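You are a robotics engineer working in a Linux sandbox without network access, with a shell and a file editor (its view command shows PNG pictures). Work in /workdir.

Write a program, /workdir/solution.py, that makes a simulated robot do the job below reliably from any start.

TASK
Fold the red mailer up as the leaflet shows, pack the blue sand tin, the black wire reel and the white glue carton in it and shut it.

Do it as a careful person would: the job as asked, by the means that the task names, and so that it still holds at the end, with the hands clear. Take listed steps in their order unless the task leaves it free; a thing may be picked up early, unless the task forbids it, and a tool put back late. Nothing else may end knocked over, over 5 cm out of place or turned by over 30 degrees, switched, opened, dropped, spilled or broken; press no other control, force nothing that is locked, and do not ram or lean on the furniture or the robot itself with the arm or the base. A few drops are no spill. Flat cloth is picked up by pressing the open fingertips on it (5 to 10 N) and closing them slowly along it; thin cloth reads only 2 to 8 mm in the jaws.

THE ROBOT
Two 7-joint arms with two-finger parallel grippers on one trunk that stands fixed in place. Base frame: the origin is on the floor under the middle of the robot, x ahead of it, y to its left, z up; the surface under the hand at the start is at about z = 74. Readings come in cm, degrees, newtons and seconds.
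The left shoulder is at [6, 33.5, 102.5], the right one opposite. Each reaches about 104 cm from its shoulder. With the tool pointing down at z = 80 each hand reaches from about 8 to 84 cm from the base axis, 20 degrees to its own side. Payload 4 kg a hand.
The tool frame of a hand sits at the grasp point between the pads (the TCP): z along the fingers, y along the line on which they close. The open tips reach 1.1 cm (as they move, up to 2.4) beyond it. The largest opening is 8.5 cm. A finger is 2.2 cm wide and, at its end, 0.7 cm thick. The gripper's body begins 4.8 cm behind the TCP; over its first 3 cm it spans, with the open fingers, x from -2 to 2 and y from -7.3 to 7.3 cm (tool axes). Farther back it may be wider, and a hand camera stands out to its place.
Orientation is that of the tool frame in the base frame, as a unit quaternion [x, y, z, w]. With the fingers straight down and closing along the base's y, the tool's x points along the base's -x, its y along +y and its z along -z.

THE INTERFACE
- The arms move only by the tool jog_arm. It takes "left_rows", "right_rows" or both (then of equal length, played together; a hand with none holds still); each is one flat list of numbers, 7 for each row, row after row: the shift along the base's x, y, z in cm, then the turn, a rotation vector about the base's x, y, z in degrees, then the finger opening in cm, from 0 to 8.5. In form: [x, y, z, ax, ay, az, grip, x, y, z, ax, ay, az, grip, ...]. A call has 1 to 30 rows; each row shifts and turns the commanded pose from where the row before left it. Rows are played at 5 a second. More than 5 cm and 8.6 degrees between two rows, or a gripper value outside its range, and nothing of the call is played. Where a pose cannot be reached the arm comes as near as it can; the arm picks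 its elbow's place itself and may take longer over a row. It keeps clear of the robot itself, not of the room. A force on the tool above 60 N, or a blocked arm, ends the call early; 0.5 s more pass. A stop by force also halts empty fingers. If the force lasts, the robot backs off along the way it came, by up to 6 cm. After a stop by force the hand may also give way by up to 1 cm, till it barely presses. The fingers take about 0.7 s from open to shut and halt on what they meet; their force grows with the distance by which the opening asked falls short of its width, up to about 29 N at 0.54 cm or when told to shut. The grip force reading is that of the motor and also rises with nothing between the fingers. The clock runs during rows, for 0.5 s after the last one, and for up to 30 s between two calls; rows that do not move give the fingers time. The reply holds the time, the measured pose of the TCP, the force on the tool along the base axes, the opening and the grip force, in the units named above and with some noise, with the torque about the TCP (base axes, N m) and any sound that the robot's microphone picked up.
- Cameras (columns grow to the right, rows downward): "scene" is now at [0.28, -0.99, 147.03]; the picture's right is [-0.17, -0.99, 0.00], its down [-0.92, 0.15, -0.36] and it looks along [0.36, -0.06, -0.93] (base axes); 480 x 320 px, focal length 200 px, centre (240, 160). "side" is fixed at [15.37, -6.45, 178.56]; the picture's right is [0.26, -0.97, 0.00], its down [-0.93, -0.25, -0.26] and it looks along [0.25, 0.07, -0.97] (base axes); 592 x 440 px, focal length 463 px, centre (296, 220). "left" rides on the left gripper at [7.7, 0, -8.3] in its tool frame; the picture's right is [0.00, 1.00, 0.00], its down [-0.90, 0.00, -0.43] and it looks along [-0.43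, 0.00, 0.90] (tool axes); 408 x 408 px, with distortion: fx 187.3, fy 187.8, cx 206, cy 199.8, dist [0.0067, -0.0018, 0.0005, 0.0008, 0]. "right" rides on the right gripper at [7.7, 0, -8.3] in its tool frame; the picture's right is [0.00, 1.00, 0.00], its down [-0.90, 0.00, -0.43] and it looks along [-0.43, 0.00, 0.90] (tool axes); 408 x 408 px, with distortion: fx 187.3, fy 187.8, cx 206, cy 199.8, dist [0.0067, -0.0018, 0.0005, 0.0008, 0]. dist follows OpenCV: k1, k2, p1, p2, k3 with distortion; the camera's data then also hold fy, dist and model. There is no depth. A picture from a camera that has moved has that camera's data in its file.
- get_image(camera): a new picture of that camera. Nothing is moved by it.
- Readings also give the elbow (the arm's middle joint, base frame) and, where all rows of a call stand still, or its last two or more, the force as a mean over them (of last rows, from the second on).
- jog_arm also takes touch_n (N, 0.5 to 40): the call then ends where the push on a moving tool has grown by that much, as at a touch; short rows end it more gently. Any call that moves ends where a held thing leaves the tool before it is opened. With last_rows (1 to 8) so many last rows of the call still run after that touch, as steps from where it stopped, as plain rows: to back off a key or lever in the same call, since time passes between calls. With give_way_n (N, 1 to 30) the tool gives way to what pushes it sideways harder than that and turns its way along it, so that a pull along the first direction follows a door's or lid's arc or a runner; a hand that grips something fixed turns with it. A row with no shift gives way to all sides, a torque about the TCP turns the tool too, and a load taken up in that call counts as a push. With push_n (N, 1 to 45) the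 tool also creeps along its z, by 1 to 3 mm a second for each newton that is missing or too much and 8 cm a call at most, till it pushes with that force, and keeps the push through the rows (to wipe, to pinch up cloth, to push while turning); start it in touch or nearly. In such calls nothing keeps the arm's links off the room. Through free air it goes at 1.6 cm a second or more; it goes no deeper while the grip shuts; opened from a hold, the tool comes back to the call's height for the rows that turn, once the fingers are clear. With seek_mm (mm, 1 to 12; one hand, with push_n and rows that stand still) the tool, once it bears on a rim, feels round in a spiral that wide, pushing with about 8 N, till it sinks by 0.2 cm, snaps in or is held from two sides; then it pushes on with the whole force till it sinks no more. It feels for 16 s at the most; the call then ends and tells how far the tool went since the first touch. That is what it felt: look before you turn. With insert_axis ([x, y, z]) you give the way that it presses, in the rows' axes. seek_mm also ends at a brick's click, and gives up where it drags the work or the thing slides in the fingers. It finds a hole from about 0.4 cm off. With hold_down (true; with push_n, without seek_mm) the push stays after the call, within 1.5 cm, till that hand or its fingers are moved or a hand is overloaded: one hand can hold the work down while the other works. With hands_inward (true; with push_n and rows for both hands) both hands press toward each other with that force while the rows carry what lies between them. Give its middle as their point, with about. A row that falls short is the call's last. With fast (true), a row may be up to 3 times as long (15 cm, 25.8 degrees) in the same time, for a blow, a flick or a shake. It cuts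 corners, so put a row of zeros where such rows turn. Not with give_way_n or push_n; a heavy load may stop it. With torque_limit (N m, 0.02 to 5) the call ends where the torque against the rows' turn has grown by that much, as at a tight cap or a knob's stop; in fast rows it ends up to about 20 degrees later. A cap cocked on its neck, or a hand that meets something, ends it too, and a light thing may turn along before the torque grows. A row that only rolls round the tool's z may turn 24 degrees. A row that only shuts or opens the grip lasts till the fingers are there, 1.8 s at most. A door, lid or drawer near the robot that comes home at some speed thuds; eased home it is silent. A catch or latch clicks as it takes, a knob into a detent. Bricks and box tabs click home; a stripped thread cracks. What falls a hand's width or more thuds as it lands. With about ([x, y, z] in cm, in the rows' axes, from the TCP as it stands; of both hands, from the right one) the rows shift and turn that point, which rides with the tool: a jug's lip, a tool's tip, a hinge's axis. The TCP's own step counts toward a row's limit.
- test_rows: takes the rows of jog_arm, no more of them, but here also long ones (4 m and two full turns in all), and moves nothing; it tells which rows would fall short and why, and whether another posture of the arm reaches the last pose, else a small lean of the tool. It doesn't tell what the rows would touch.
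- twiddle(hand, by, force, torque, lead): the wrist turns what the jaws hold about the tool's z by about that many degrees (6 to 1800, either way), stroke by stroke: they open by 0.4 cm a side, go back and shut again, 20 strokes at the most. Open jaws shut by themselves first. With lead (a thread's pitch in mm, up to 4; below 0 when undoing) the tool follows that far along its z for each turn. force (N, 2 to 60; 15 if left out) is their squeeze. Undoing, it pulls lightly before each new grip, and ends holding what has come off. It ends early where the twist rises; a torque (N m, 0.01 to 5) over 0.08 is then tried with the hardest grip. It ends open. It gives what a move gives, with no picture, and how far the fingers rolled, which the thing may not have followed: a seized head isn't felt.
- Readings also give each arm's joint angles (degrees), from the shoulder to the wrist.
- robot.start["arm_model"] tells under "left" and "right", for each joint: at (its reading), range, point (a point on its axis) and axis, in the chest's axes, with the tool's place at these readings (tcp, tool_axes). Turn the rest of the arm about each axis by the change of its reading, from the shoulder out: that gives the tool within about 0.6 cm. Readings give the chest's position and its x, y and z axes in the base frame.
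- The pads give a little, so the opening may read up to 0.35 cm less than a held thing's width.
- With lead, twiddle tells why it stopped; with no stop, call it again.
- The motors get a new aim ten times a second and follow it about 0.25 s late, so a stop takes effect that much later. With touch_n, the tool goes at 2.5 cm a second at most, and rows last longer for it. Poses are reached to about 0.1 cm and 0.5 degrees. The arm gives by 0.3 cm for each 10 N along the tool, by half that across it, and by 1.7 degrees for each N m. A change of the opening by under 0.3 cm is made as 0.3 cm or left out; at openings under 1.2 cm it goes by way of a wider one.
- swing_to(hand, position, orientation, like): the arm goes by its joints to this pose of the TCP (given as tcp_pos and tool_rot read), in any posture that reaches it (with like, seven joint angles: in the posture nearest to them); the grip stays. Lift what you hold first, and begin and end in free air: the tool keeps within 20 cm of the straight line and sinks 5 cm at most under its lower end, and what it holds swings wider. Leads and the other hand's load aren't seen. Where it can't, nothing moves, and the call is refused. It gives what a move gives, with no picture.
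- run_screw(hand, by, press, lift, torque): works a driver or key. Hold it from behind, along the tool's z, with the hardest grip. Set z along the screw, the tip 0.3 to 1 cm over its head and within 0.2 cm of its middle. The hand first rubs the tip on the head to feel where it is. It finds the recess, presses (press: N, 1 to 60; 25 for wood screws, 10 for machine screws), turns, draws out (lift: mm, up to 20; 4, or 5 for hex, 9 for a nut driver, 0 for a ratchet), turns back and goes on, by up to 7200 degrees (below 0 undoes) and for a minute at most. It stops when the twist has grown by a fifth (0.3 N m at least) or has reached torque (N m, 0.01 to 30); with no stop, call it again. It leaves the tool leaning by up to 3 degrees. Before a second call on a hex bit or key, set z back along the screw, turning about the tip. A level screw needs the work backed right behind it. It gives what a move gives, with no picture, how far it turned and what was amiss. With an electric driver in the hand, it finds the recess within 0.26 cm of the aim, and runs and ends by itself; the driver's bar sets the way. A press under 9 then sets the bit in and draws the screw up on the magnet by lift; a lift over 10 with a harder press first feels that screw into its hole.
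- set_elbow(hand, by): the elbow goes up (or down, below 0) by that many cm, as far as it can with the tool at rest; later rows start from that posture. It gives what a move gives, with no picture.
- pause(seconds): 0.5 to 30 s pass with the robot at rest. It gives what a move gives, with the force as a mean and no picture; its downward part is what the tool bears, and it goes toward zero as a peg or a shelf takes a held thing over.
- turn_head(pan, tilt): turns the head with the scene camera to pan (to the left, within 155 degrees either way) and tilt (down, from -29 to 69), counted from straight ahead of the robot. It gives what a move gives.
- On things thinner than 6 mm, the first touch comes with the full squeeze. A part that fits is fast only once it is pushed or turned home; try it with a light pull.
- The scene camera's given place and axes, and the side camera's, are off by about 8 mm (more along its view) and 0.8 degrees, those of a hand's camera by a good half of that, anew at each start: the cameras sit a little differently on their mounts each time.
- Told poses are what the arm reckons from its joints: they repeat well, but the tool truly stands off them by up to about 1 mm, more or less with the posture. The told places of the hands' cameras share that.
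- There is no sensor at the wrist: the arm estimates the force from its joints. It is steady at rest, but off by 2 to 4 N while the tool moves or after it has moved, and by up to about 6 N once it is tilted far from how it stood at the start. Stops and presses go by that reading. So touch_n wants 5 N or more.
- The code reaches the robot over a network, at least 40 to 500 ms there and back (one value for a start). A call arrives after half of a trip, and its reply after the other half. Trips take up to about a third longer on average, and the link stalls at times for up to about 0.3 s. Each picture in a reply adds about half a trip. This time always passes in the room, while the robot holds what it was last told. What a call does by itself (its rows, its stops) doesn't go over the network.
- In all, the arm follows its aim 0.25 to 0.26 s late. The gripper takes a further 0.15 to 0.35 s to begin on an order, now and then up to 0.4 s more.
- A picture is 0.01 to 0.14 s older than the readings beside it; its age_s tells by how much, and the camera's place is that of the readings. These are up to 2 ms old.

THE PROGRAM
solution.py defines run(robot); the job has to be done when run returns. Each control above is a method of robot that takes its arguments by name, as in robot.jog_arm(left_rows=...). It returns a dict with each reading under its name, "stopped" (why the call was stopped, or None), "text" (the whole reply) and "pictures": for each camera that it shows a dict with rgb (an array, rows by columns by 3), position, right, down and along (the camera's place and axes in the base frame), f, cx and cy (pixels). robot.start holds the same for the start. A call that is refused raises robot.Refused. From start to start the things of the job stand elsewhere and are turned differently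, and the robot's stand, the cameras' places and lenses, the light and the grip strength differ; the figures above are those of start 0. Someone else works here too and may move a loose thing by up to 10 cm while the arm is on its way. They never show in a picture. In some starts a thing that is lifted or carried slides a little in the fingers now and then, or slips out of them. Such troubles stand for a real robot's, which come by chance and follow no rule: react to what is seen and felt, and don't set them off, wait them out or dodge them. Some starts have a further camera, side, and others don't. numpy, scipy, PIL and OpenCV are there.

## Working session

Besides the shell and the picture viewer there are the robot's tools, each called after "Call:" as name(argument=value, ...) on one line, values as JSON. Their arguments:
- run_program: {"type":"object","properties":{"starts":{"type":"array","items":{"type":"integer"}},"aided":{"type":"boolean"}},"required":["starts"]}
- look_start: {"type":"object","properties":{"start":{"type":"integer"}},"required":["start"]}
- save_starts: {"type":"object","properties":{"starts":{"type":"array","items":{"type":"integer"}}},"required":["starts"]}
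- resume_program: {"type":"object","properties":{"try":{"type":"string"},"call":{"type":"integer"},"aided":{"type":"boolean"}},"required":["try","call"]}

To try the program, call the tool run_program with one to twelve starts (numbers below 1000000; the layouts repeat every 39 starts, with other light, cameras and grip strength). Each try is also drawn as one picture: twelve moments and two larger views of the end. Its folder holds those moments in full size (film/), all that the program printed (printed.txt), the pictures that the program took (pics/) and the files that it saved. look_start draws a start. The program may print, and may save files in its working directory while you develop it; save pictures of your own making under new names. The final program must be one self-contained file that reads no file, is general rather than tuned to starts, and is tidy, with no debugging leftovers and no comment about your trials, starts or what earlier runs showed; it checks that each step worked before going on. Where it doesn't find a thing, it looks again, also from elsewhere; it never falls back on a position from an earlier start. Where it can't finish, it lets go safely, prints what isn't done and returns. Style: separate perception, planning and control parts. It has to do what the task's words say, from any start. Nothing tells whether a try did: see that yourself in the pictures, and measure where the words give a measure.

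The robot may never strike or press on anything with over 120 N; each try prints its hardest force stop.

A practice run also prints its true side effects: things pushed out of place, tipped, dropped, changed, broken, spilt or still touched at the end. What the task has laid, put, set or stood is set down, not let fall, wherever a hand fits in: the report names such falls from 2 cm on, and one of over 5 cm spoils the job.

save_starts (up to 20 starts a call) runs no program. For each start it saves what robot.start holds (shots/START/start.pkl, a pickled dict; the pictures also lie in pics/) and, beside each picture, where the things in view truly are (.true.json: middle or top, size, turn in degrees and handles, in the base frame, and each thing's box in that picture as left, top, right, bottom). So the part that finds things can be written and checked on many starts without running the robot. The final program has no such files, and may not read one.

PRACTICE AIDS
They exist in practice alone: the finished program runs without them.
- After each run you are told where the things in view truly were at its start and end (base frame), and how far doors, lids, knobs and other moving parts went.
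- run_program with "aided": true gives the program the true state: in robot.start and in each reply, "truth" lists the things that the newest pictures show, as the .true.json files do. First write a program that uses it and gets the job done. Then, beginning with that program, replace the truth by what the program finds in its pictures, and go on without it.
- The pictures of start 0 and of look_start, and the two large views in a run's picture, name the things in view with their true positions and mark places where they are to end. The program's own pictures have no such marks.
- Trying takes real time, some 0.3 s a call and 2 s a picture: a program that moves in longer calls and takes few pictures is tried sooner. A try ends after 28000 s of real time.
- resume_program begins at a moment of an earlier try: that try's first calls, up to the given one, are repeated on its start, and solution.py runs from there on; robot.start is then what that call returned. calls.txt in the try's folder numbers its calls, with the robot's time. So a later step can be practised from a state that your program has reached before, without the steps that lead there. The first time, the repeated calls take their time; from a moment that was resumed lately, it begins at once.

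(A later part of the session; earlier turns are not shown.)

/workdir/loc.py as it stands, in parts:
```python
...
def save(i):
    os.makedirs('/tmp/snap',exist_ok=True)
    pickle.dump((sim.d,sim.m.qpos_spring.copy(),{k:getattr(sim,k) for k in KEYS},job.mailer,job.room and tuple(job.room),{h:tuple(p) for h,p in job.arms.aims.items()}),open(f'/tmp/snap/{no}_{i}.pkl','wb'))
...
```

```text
truly, at the end (base frame, cm): red mailer middle [49.2, 11.9, 74.1], turned -180.0 degrees; blue sand tin middle [45.1, 9.3, 75.8], turned 28.0 degrees; black wire reel middle [51.8, 9.4, 75.6], turned 24.0 degrees; white glue carton middle [49.1, 14.4, 75.6], turned 1.0 degrees; red mailer back wall middle [49.3, 6.3, 77.1], turned to 91.2 degrees (shut 90.0, open 0.0); red mailer front wall middle [49.2, 17.6, 77.0], turned to 89.2 degrees (shut 90.0, open 0.0); red mailer tuck flap middle [49.2, 17.3, 76.9], turned to 88.4 degrees (shut 90.0, open 0.0); red mailer lid middle [49.2, 11.9, 79.7], turned to 91.2 degrees (shut 90.0, open 0.0); red mailer left wall top middle [58.3, 12.0, 80.0], turned to 85.8 degrees (shut 90.0, open 0.0); red mailer right wall top middle [40.2, 11.8, 79.9], turned to 91.5 degrees (shut 90.0, open 0.0); red mailer left front ear middle [58.2, 15.1, 77.0], turned to 89.5 degrees (shut 90.0, open 0.0); red mailer left back ear middle [58.3, 8.9, 76.9], turned to 89.5 degrees (shut 90.0, open 0.0); red mailer right back ear middle [40.2, 8.7, 76.9], turned to 89.5 degrees (shut 90.0, open 0.0); red mailer right front ear middle [40.2, 15.0, 77.0], turned to 89.5 degrees (shut 90.0, open 0.0); red mailer left lid wing middle [57.4, 11.9, 77.6], turned to 90.6 degrees (shut 90.0, open 0.0); red mailer right lid wing middle [41.0, 11.8, 77.6], turned to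 90.2 degrees (shut 90.0, open 0.0)
truly, parts that move: red mailer front wall turns from 90 (shut) to 0 (open) degrees: 0 at the start, 0 to 161.9 on the way, 89.2 at the end; red mailer left outer wall turns from 90 (shut) to 0 (open) degrees: -0 at the start, -0 to 90.5 on the way, 89.5 at the end; red mailer back wall turns from 90 (shut) to 0 (open) degrees: -0 at the start, -0 to 161.3 on the way, 91.2 at the end; red mailer left front ear turns from 90 (shut) to 0 (open) degrees: -0 at the start, -78.9 to 146 on the way, 89.5 at the end; red mailer left back ear turns from 90 (shut) to 0 (open) degrees: 0 at the start, -75.2 to 150.8 on the way, 89.5 at the end; red mailer left wall top turns from 90 (shut) to 0 (open) degrees: 0 at the start, 0 to 99.3 on the way, 85.8 at the end; red mailer right outer wall turns from 90 (shut) to 0 (open) degrees: -0 at the start, -0.2 to 90.5 on the way, 89.5 at the end; red mailer left inner wall turns from 90 (shut) to 0 (open) degrees: 0 at the start, 0 to 110 on the way, 93.4 at the end
The mailer is folded, packed and shut.

start 252: the program ran to its end; ended at 769 s after 340 calls; force stops 0; side effects: none; picture: runs/047_start252/film.png
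truly, at the start (base frame, cm): red mailer middle [43.0, 19.0, 74.1], turned -95.0 degrees; blue sand tin middle [52.2, -24.9, 76.5], turned 100.0 degrees; red mailer inside top [43.4, 19.0, 74.3], turned -95.0 degrees; black wire reel middle [44.7, -26.3, 76.3], turned 100.0 degrees; white glue carton middle [37.7, -27.6, 76.3], turned 100.0 degrees; refill goods board middle [45.1, -26.2, 74.5], turned 100.0 degrees; red mailer front wall middle [34.5, 19.7, 74.1], turned to 0.0 degrees (shut 90.0, open 0.0); red mailer right inner wall middle [41.5, 0.4, 74.1], turned to 0.0 degrees (shut 90.0, open 0.0); red mailer back wall middle [51.6, 18.3, 74.1], turned to -0.0 degrees (shut 90.0, open 0.0); red mailer right outer wall middle [42.0, 6.8, 74.1], turned to -0.0 degrees (shut 90.0, open 0.0); red mailer left outer wall middle [44.0, 31.2, 74.1], turned to -0.0 degrees (shut 90.0, open 0.0); red mailer right front ear middle [33.7, 8.2, 74.1], turned to -0.0 degrees (shut 90.0, open 0.0); red mailer left front ear middle [35.6, 31.1, 74.1], turned to -0.0 degrees (shut 90.0, open 0.0); red mailer right back ear middle [50.5, 6.9, 74.1], turned to 0.0 degrees (shut 90.0, open 0.0); red mailer right wall top middle [41.8, 3.6, 74.1], turned to 0.0 degrees (shut 90.0, open 0.0); red mailer left back ear middle [52.3, 29.8, 74.1], turned to 0.0 degrees (shut 90.0, open 0.0)
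truly, at the end (base frame, cm): red mailer middle [49.0, 11.9, 74.1], turned -180.0 degrees; blue sand tin middle [44.8, 9.5, 75.8], turned 172.0 degrees; red mailer inside top [49.0, 11.5, 74.3], turned -180.0 degrees; black wire reel middle [51.4, 9.4, 75.6], turned 171.0 degrees; white glue carton middle [48.6, 14.5, 75.6], turned -180.0 degrees; red mailer back wall middle [49.0, 6.3, 77.1], turned to 91.2 degrees (shut 90.0, open 0.0); red mailer front wall middle [49.0, 17.6, 77.0], turned to 89.2 degrees (shut 90.0, open 0.0); red mailer tuck flap middle [49.0, 17.3, 76.9], turned to 88.3 degrees (shut 90.0, open 0.0); red mailer lid middle [49.0, 11.9, 79.7], turned to 91.2 degrees (shut 90.0, open 0.0); red mailer right wall top middle [40.0, 11.9, 80.0], turned to 86.6 degrees (shut 90.0, open 0.0); red mailer left wall top middle [58.0, 11.9, 79.9], turned to 90.8 degrees (shut 90.0, open 0.0); red mailer left back ear middle [58.0, 8.8, 76.9], turned to 89.5 degrees (shut 90.0, open 0.0); red mailer right back ear middle [40.0, 8.8, 76.9], turned to 89.5 degrees (shut 90.0, open 0.0); red mailer left front ear middle [58.0, 15.1, 77.0], turned to 89.5 degrees (shut 90.0, open 0.0); red mailer right front ear middle [40.0, 15.1, 77.0], turned to 89.5 degrees (shut 90.0, open 0.0); red mailer left lid wing middle [57.2, 11.9, 77.6], turned to 90.7 degrees (shut 90.0, open 0.0)
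truly, parts that move: red mailer front wall turns from 90 (shut) to 0 (open) degrees: 0 at the start, 0 to 161.7 on the way, 89.2 at the end; red mailer right inner wall turns from 90 (shut) to 0 (open) degrees: 0 at the start, 0 to 107.1 on the way, 92.7 at the end; red mailer back wall turns from 90 (shut) to 0 (open) degrees: -0 at the start, -0 to 161.7 on the way, 91.2 at the end; red mailer right outer wall turns from 90 (shut) to 0 (open) degrees: -0 at the start, -0.2 to 90.5 on the way, 89.5 at the end; red mailer left outer wall turns from 90 (shut) to 0 (open) degrees: -0 at the start, -0.3 to 90.5 on the way, 89.5 at the end; red mailer right front ear turns from 90 (shut) to 0 (open) degrees: -0 at the start, -78.9 to 145.1 on the way, 89.5 at the end; red mailer left front ear turns from 90 (shut) to 0 (open) degrees: -0 at the start, -78.9 to 154.8 on the way, 89.5 at the end; red mailer right back ear turns from 90 (shut) to 0 (open) degrees: 0 at the start, -76.3 to 153.8 on the way, 89.5 at the end
The mailer is folded, packed and shut.
```

```bash
cd /workdir; md5sum solution.py; ls runs | tail -15; ls runs/047_start248 runs/047_start248/film; ls runs/047_start248/pics | tail -30; cat runs/047_start248/printed.txt | tail -30
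```

```text
b8d4adedcacb8f98387e9b9bc4f44ac7  solution.py
046_start199
046_start200
046_start201
046_start202
046_start203
047_start243
047_start244
047_start245
047_start246
047_start247
047_start248
047_start249
047_start250
047_start251
047_start252
runs/047_start248:
calls.txt
film
film.png
pics
printed.txt
solution.py

runs/047_start248/film:
00_0s.png
01_31s.png
02_73s.png
03_107s.png
04_140s.png
05_200s.png
06_262s.png
07_369s.png
08_460s.png
09_572s.png
10_798s.png
11_846s.png
314_left.json
314_left.png
315_right.json
315_right.png
319_left.json
319_left.png
332_left.json
332_left.png
333_right.json
333_right.png
337_left.json
337_left.png
348_left.json
348_left.png
349_right.json
349_right.png
353_right.json
353_right.png
364_left.json
364_left.png
365_right.json
365_right.png
374_left.json
374_left.png
375_right.json
375_right.png
387_left.json
387_left.png
388_right.json
388_right.png
The mailer is folded, packed and shut.
```

```bash
cd /workdir; for s in 245 246 249; do echo == $s; cat runs/047_start$s/printed.txt | tail -20; grep -n -i -E "stop|lost|force" runs/047_start$s/calls.txt | cut -c1-260 | head -20; done
```

```text
== 245
Backing off: the fingers lost their hold
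The mailer is folded, packed and shut.
== 246
Backing off: stopped in row 14 (left hand): the force on the tool passed its limit at 60 N (the readings are from after the stop); the commanded pose is now the measured one
The mailer is folded, packed and shut.
== 249
Backing off: stopped in row 11 (left hand): the force on the tool passed its limit at 60 N (the readings are from after the stop); the commanded pose is now the measured one
The mailer is folded, packed and shut.
```

```bash
cd /workdir; ls runs/047_start248/pics/*.png | xargs -n1 basename | tr '\n' ' '; echo; grep -n -i "get_image" runs/047_start248/calls.txt | tail -50 | cut -c1-120; head -5 runs/047_start248/calls.txt | cut -c1-250
```

```text
000_left.png 000_right.png 000_scene.png 000_side.png 006_left.png 007_right.png 010_left.png 011_right.png 013_left.png 014_right.png 015_scene.png 029_left.png 030_right.png 052_left.png 053_right.png 067_left.png 068_right.png 082_left.png 083_right.png 093_left.png 094_right.png 117_left.png 118_right.png 128_left.png 129_right.png 134_right.png 150_left.png 151_right.png 155_left.png 171_left.png 172_right.png 177_left.png 204_left.png 205_right.png 210_right.png 234_left.png 235_right.png 244_left.png 245_right.png 247_right.png 249_right.png 251_right.png 253_right.png 264_left.png 265_right.png 267_right.png 269_right.png 271_right.png 273_right.png 284_left.png 285_right.png 287_right.png 289_right.png 292_right.png 294_right.png 304_left.png 305_right.png 314_left.png 315_right.png 319_left.png 332_left.png 333_right.png 337_left.png 348_left.png 349_right.png 353_right.png 364_left.png 365_right.png 374_left.png 375_right.png 387_left.png 388_right.png 
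94:94 213.4 s get_image
103:103 240.2 s get_image
104:104 240.7 s get_image
108:108 250.1 s get_image
121:121 299.2 s get_image
122:122 299.7 s get_image
126:126 309.8 s get_image
139:139 360.3 s get_image
140:140 360.9 s get_image
144:144 370.8 s get_image
169:169 430.3 s get_image
170:170 430.8 s get_image
174:174 440.8 s get_image
196:196 493.5 s get_image
197:197 494.0 s get_image
205:205 512.7 s get_image
206:206 513.2 s get_image
208:208 516.6 s get_image
210:210 518.6 s get_image
212:212 524.0 s get_image
214:214 526.0 s get_image
224:224 550.9 s get_image
225:225 551.4 s get_image
227:227 554.7 s get_image
229:229 556.7 s get_image
231:231 562.7 s get_image
233:233 565.5 s get_image
243:243 590.8 s get_image
244:244 591.4 s get_image
246:246 595.2 s get_image
248:248 597.2 s get_image
250:250 604.1 s get_image
252:252 606.2 s get_image
262:262 634.6 s get_image
263:263 635.1 s get_image
271:271 653.3 s get_image
272:272 653.9 s get_image
276:276 663.3 s get_image
288:288 698.3 s get_image
289:289 698.8 s get_image
293:293 708.4 s get_image
303:303 739.8 s get_image
304:304 740.3 s get_image
308:308 749.7 s get_image
318:318 782.8 s get_image
319:319 783.3 s get_image
327:327 804.4 s get_image
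328:328 805.1 s get_image
339:339 845.2 s get_image
340:340 845.7 s get_image
1 10.7 s swing_to
2 18.3 s swing_to
3 20.6 s jog_arm
4 20.9 s get_image
5 21.4 s get_image
```

View /workdir/runs/047_start248/film.png

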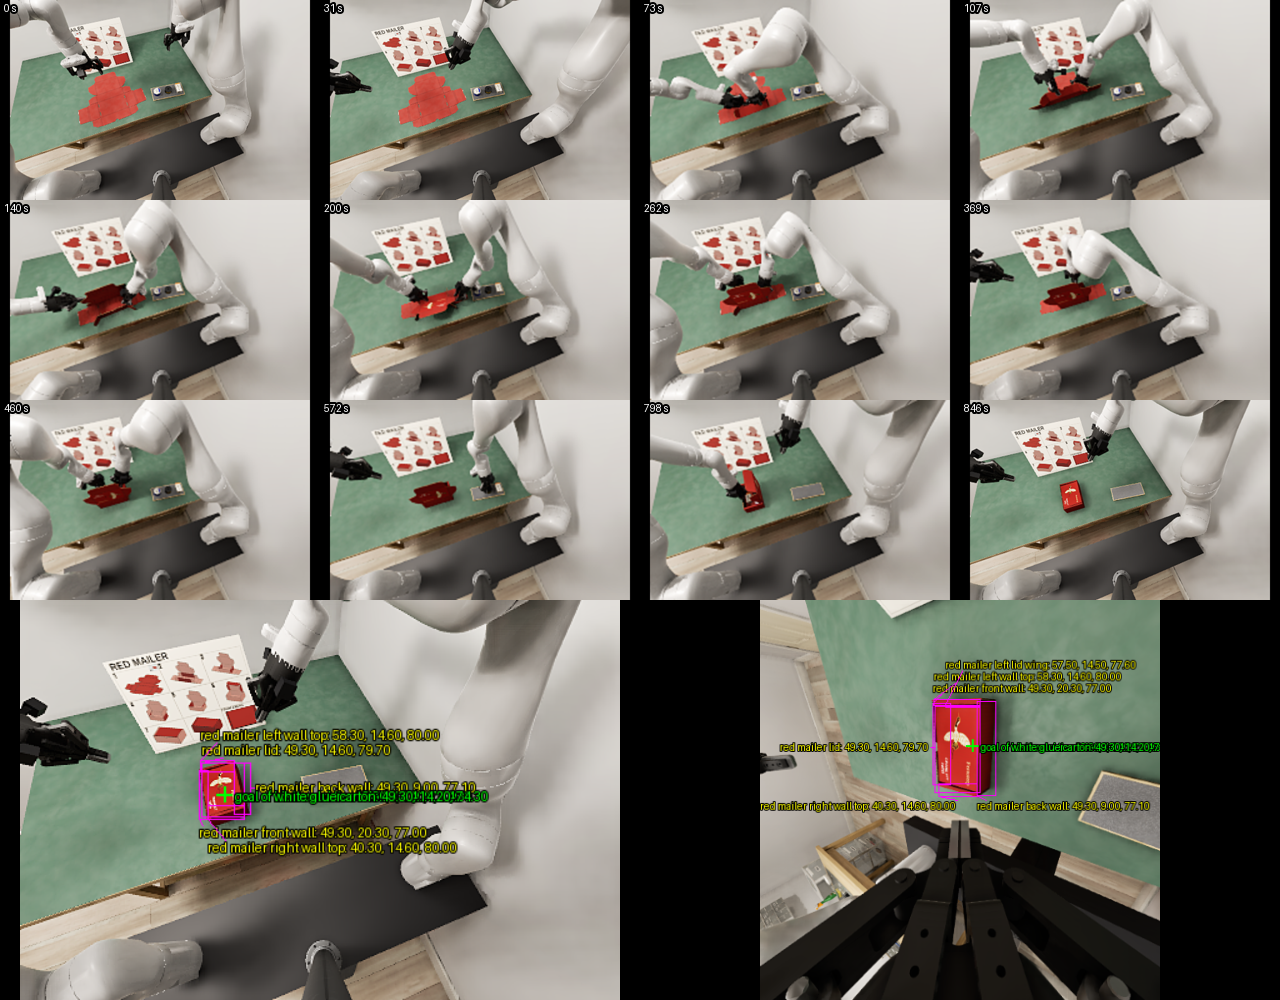

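```bash
cd /workdir; python3 -c "
from PIL import Image, ImageDraw
names=['253_right','273_right','294_right','304_left','305_right','314_left','315_right','364_left','365_right']
W=Image.new('RGB',(408*3,408*3))
for i,n in enumerate(names):
    im=Image.open(f'runs/047_start248/pics/{n}.png').convert('RGB')
    ImageDraw.Draw(im).text((4,4),n,fill=(255,255,0))
    W.paste(im,((i%3)*408,(i//3)*408))
W.save('/tmp/chk248.png')
"
for s in 245 246 249; do echo == $s; wc -l runs/047_start$s/calls.txt; done
```

```text
== 245
329 runs/047_start245/calls.txt
== 246
351 runs/047_start246/calls.txt
== 249
354 runs/047_start249/calls.txt
```

View /tmp/chk248.png

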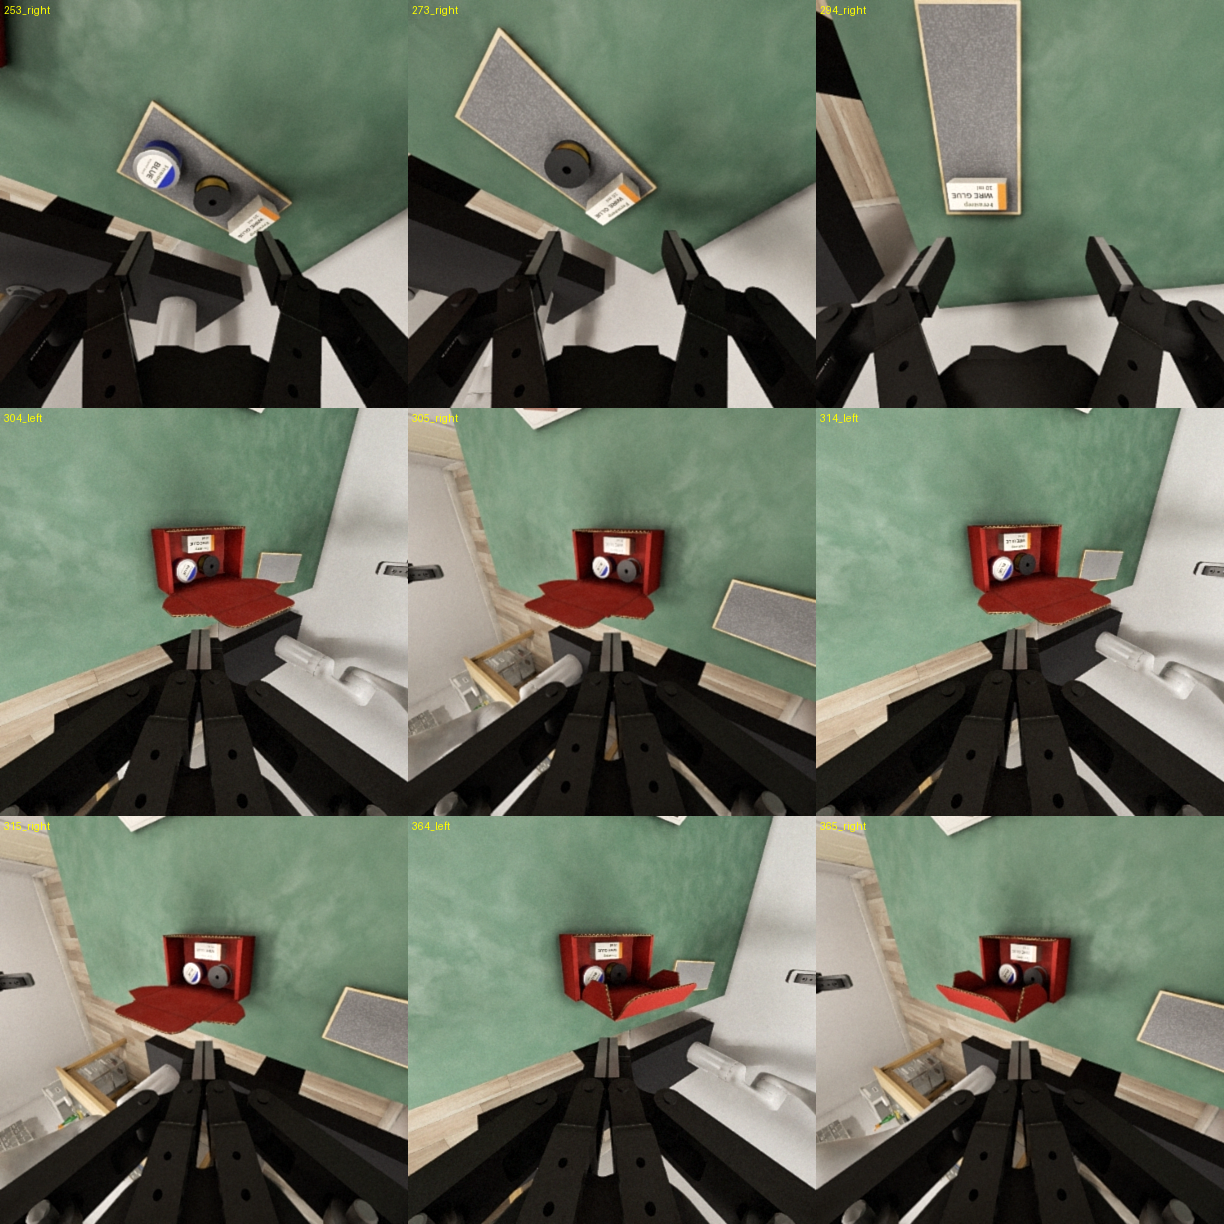

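```bash
cd /workdir; grep -n "lost their hold\|Backing off" solution.py; grep -n "class Stopped\|raise Stopped\|raise Setback\|raise Mishap\|^class " solution.py | head -40
for s in 245 246 249; do echo == $s; ls runs/047_start$s/pics/*.png | xargs -n1 basename | sed 's/.png//' | tr '\n' ' '; echo; done
```

```text
1323:            raise Slipped('the fingers lost their hold')
1434:                print(f'Backing off: {trouble}')
44:class Trouble(Exception):
48:class Touched(Trouble):
52:class Slipped(Trouble):
151:class View:
470:class Move:
499:class Frame:
1098:class ArmModel:
1191:class Arms:
1363:class Job:
== 245
000_left 000_right 000_scene 000_side 006_left 007_right 010_left 011_right 013_left 014_right 015_scene 031_left 032_right 053_left 054_right 066_left 067_right 077_left 078_right 092_left 094_right 105_left 106_right 126_left 127_right 138_left 139_right 144_right 160_left 161_right 165_left 180_left 181_right 186_left 213_left 214_right 219_right 244_left 245_right 247_right 249_right 251_right 253_right 264_left 265_right 267_right 269_right 271_right 273_right 284_left 285_right 287_right 289_right 291_right 293_right 304_left 305_right 309_left 322_left 323_right 328_left 338_left 339_right 344_right 355_left 356_right 364_left 365_right 376_left 377_right 
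== 246
000_left 000_right 000_scene 000_side 006_left 007_right 010_left 011_right 013_left 014_right 015_scene 032_left 033_right 048_left 050_right 072_left 073_right 083_left 084_right 099_left 100_right 110_left 111_right 132_left 134_right 144_left 145_right 150_right 166_left 167_right 171_left 186_left 187_right 192_left 219_left 220_right 225_right 249_left 250_right 258_left 259_right 261_right 264_right 266_right 268_right 279_left 280_right 282_right 284_right 286_right 288_right 299_left 300_right 302_right 304_right 306_right 308_right 319_left 320_right 328_left 329_right 334_left 347_left 348_right 352_left 363_left 364_right 368_right 379_left 380_right 388_left 389_right 400_left 401_right 
== 249
000_left 000_right 000_scene 000_side 006_left 007_right 010_left 011_right 013_left 014_right 015_scene 032_left 033_right 048_left 050_right 073_left 074_right 084_left 085_right 099_left 100_right 113_left 114_right 136_left 137_right 147_left 148_right 153_right 169_left 170_right 174_left 189_left 190_right 195_left 222_left 223_right 228_right 251_left 252_right 261_left 262_right 264_right 266_right 269_right 271_right 281_left 282_right 285_right 287_right 289_right 291_right 302_left 303_right 305_right 307_right 309_right 311_right 322_left 323_right 331_left 332_right 337_left 350_left 351_right 355_left 366_left 367_right 371_right 382_left 383_right 391_left 392_right 403_left 404_right 
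```

View /workdir/runs/047_start245/film.png

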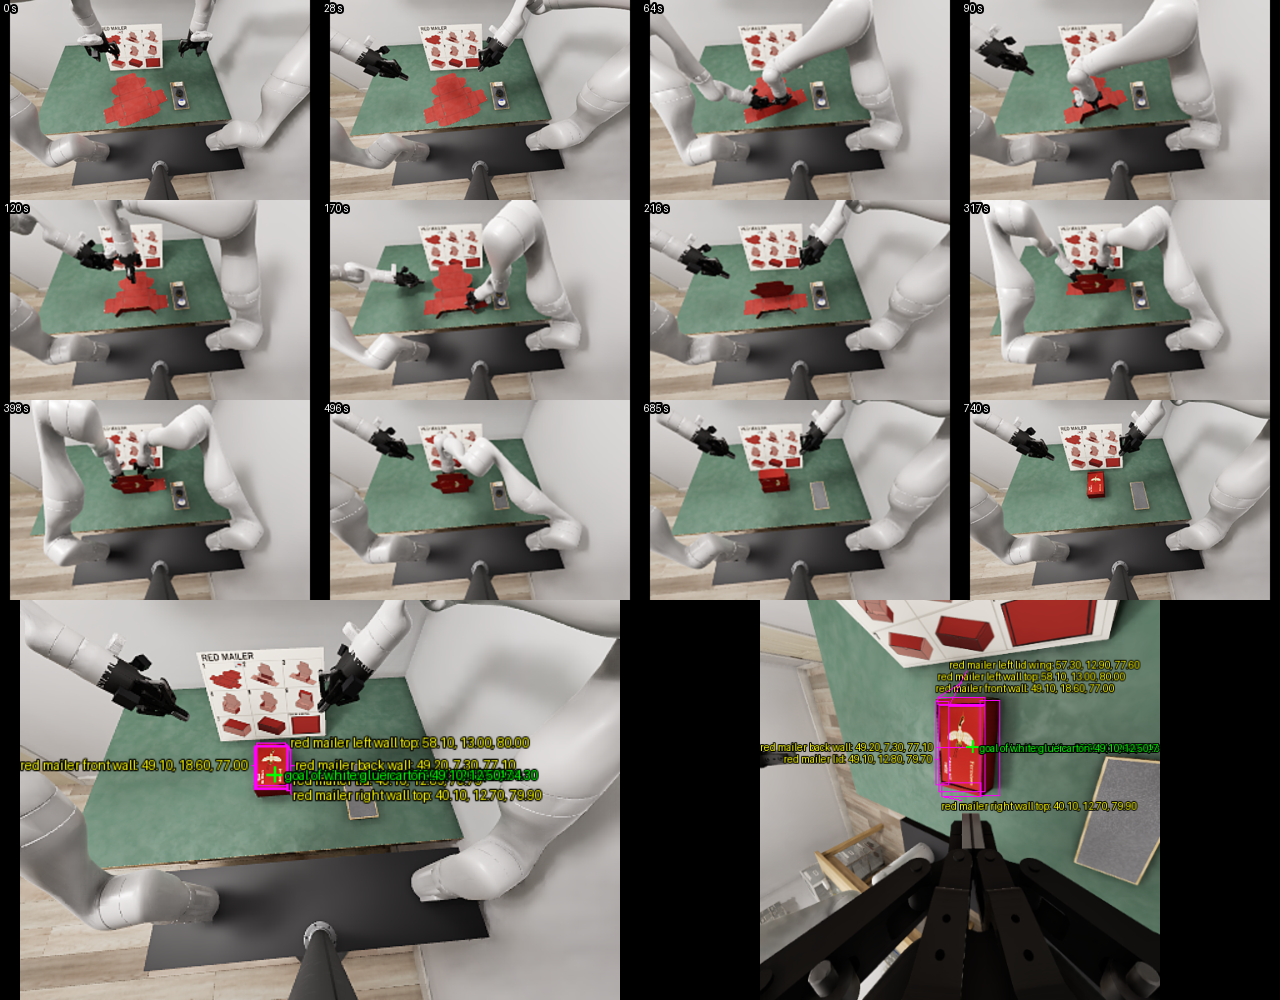

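```bash
cd /workdir; sed -n 1310,1326p solution.py; sed -n 1420,1440p solution.py; python3 -c "
from PIL import Image, ImageDraw
items=[(245,'054_right'),(245,'067_right'),(245,'078_right'),(245,'094_right'),(245,'106_right'),(245,'356_right'),(246,'033_right'),(246,'050_right'),(246,'380_right'),(249,'033_right'),(249,'050_right'),(249,'383_right')]
W=Image.new('RGB',(408*3,408*4))
for i,(s,n) in enumerate(items):
    im=Image.open(f'runs/047_start{s}/pics/{n}.png').convert('RGB')
    ImageDraw.Draw(im).text((4,4),f'{s} {n}',fill=(255,255,0))
    W.paste(im,((i%3)*408,(i//3)*408))
W.save('/tmp/chk_inc.png')
"; for s in 243 244 245 247; do echo $s $(ls runs/047_start$s/pics/*.png | xargs -n1 basename | sed 's/.png//' | head -36 | tr '\n' ' '); done
```

```text
        if not stop and 'out of reach' not in reply['text']:
            self.aims = track[-1]
            return done
        self.aims = {hand: self.pose(hand)._replace(grip=track[done - 1][hand].grip) for hand in HANDS}
        if not stop:
            if gap_between(self.aims, track[-1]) > 2.5:
                raise Trouble('a hand fell short')
            return done
        if 'as much as was asked' in stop:
            raise Touched('a hand met something')
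        if 'held thing left' not in stop:
            raise Trouble(stop)
        if move.laden:
            raise Slipped('the fingers lost their hold')
        return done

    def retrace(self):

    # ------------------------------------------------------------ trying

    def achieve(self, act, usual, done, place=None, tries=3):
        """Acts, with the mailer at a place, and inspects until done() holds; usual is what the action makes of it."""
        for attempt in range(tries):
            if done():
                return
            if place:
                self.bring_to(place)
            try:
                act(attempt)
                self.mailer.update(usual)
            except Trouble as trouble:
                print(f'Backing off: {trouble}')
                self.arms.recover(trouble)
            self.inspect([name for name in usual if name in FOLDS])
        if not done():
            raise Trouble(f'it did not work in {tries} tries')

    def fold(self, act, usual, least, place=None, tries=3):
243 000_left 000_right 000_scene 000_side 006_left 007_right 010_left 011_right 013_left 014_right 015_scene 030_left 031_right 053_left 054_right 066_left 067_right 081_left 082_right 094_left 095_right 116_left 117_right 127_left 128_right 133_right 149_left 150_right 154_left 170_left 171_right 176_left 203_left 204_right 209_right 233_left
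244 000_left 000_right 000_scene 000_side 006_left 007_right 010_left 011_right 013_left 014_right 015_scene 029_left 030_right 052_left 053_right 064_left 065_right 080_left 081_right 092_left 093_right 114_left 115_right 125_left 127_right 131_right 147_left 148_right 153_left 169_left 170_right 174_left 202_left 203_right 207_right 231_left
245 000_left 000_right 000_scene 000_side 006_left 007_right 010_left 011_right 013_left 014_right 015_scene 031_left 032_right 053_left 054_right 066_left 067_right 077_left 078_right 092_left 094_right 105_left 106_right 126_left 127_right 138_left 139_right 144_right 160_left 161_right 165_left 180_left 181_right 186_left 213_left 214_right
247 000_left 000_right 000_scene 000_side 006_left 007_right 010_left 011_right 013_left 014_right 015_scene 029_left 030_right 051_left 052_right 063_left 064_right 079_left 080_right 092_left 093_right 113_left 114_right 126_left 127_right 132_right 148_left 149_right 153_left 168_left 169_right 174_left 201_left 203_right 207_right 231_left
```

View /tmp/chk_inc.png

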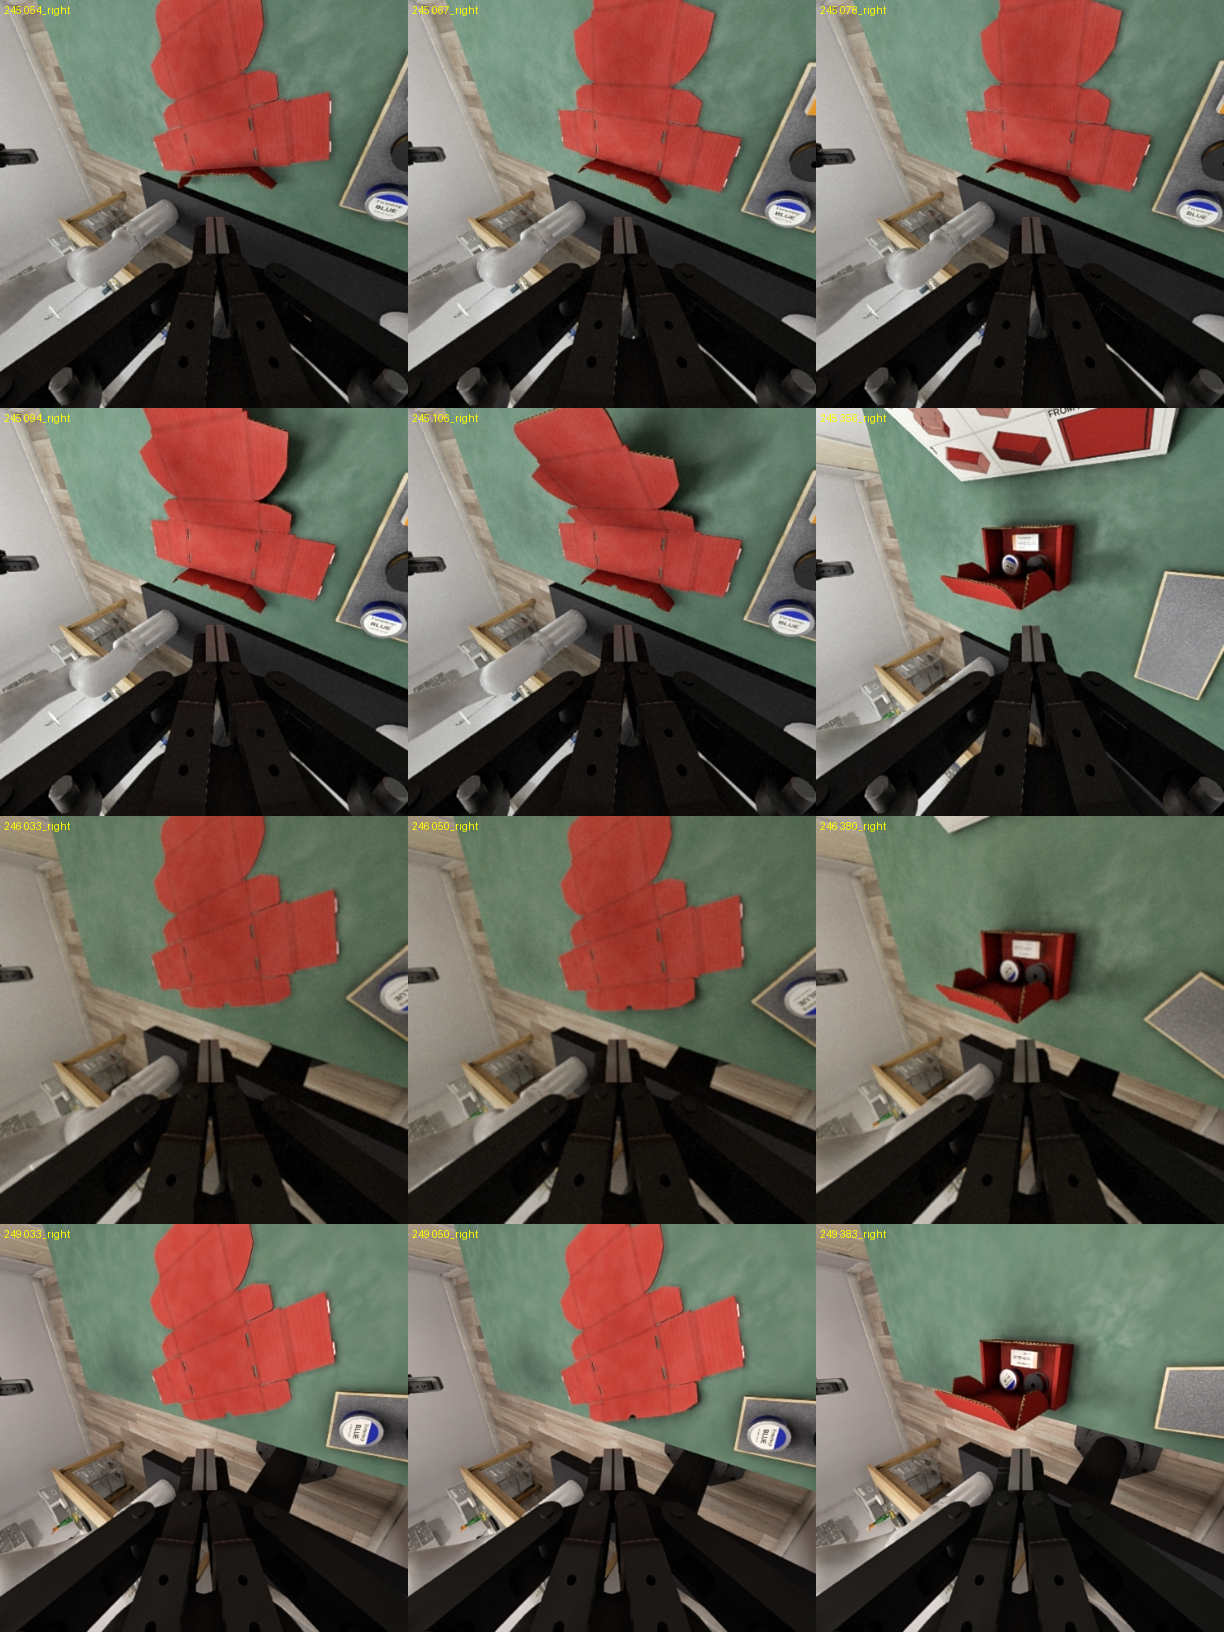

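```bash
cd /workdir; grep -n "laden" solution.py | cut -c1-170; python3 -c "
from PIL import Image, ImageDraw
import glob
W=Image.new('RGB',(300*5,300*4))
for k,s in enumerate(range(243,253)):
    f=sorted(glob.glob(f'runs/047_start{s}/pics/*_right.png'))
    for j,p in enumerate((f[-3],f[-1])):
        im=Image.open(p).convert('RGB').crop((110,50,310,250)).resize((300,300),Image.LANCZOS)
        ImageDraw.Draw(im).text((4,4),f'{s} {p[-13:-4]}',fill=(255,255,0))
        W.paste(im,((k%5)*300,((k//5)*2+j)*300))
W.save('/tmp/chk_all.png')
"; for s in $(seq 243 252); do cmp solution.py runs/047_start$s/solution.py && echo same $s $(tail -1 runs/047_start$s/printed.txt); done
```

```text
473:    It ends with a wait of so many seconds. With touch, meeting that force is a trouble; with laden, losing
478:    def __init__(self, *paths, step=4.0, turn=8.0, wait=0.0, touch=None, laden=False, press=None, till=0.0):
481:        self.touch, self.laden, self.press, self.till = touch, laden, press, till
657:    yield Move([swung(angle) for angle in range(10, 71, 10)], wait=3, laden=True)
658:    yield Move([on_back_wall(5, 1), on_back_wall(18, 8), on_back_wall(22, 16)], laden=True)
659:    yield Move([swung(angle) for angle in range(60, -1, -10)], laden=True)
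727:                for place in np.linspace(a, b, 2 + int(abs(b[2] - a[2]) / 5))[1:]], step=2, turn=5, laden=True)
933:    yield Move(raised(shut, lift), step=2, laden=True)
945:    yield Move(way_in(mailer, name, GOODS[name].length - 0.5), step=3, laden=True)
958:    yield Move([raised(pose, lift) for lift in lifts], step=1, touch=10, laden=True)
971:    yield Move(raised(shut, 6), step=3, laden=True)
1322:        if move.laden:
same 243 The mailer is folded, packed and shut.
same 244 The mailer is folded, packed and shut.
same 245 The mailer is folded, packed and shut.
same 246 The mailer is folded, packed and shut.
same 247 The mailer is folded, packed and shut.
same 248 The mailer is folded, packed and shut.
same 249 The mailer is folded, packed and shut.
same 250 The mailer is folded, packed and shut.
same 251 The mailer is folded, packed and shut.
same 252 The mailer is folded, packed and shut.
```

View /tmp/chk_all.png

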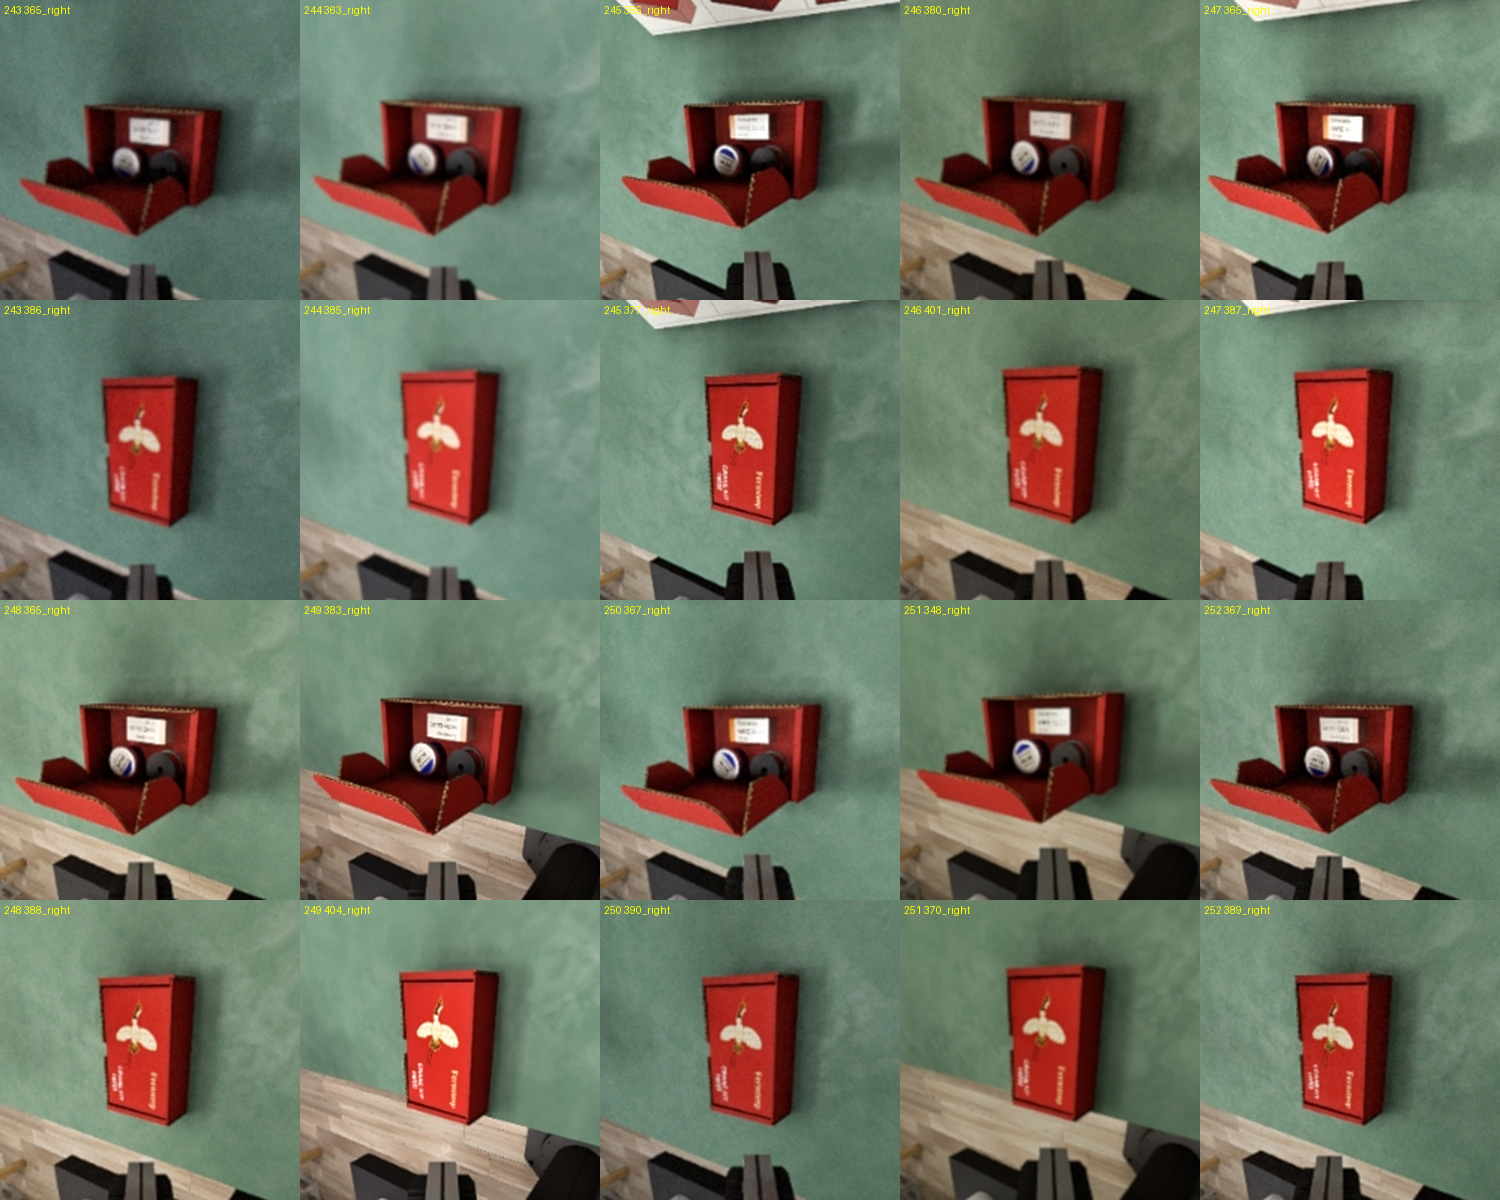

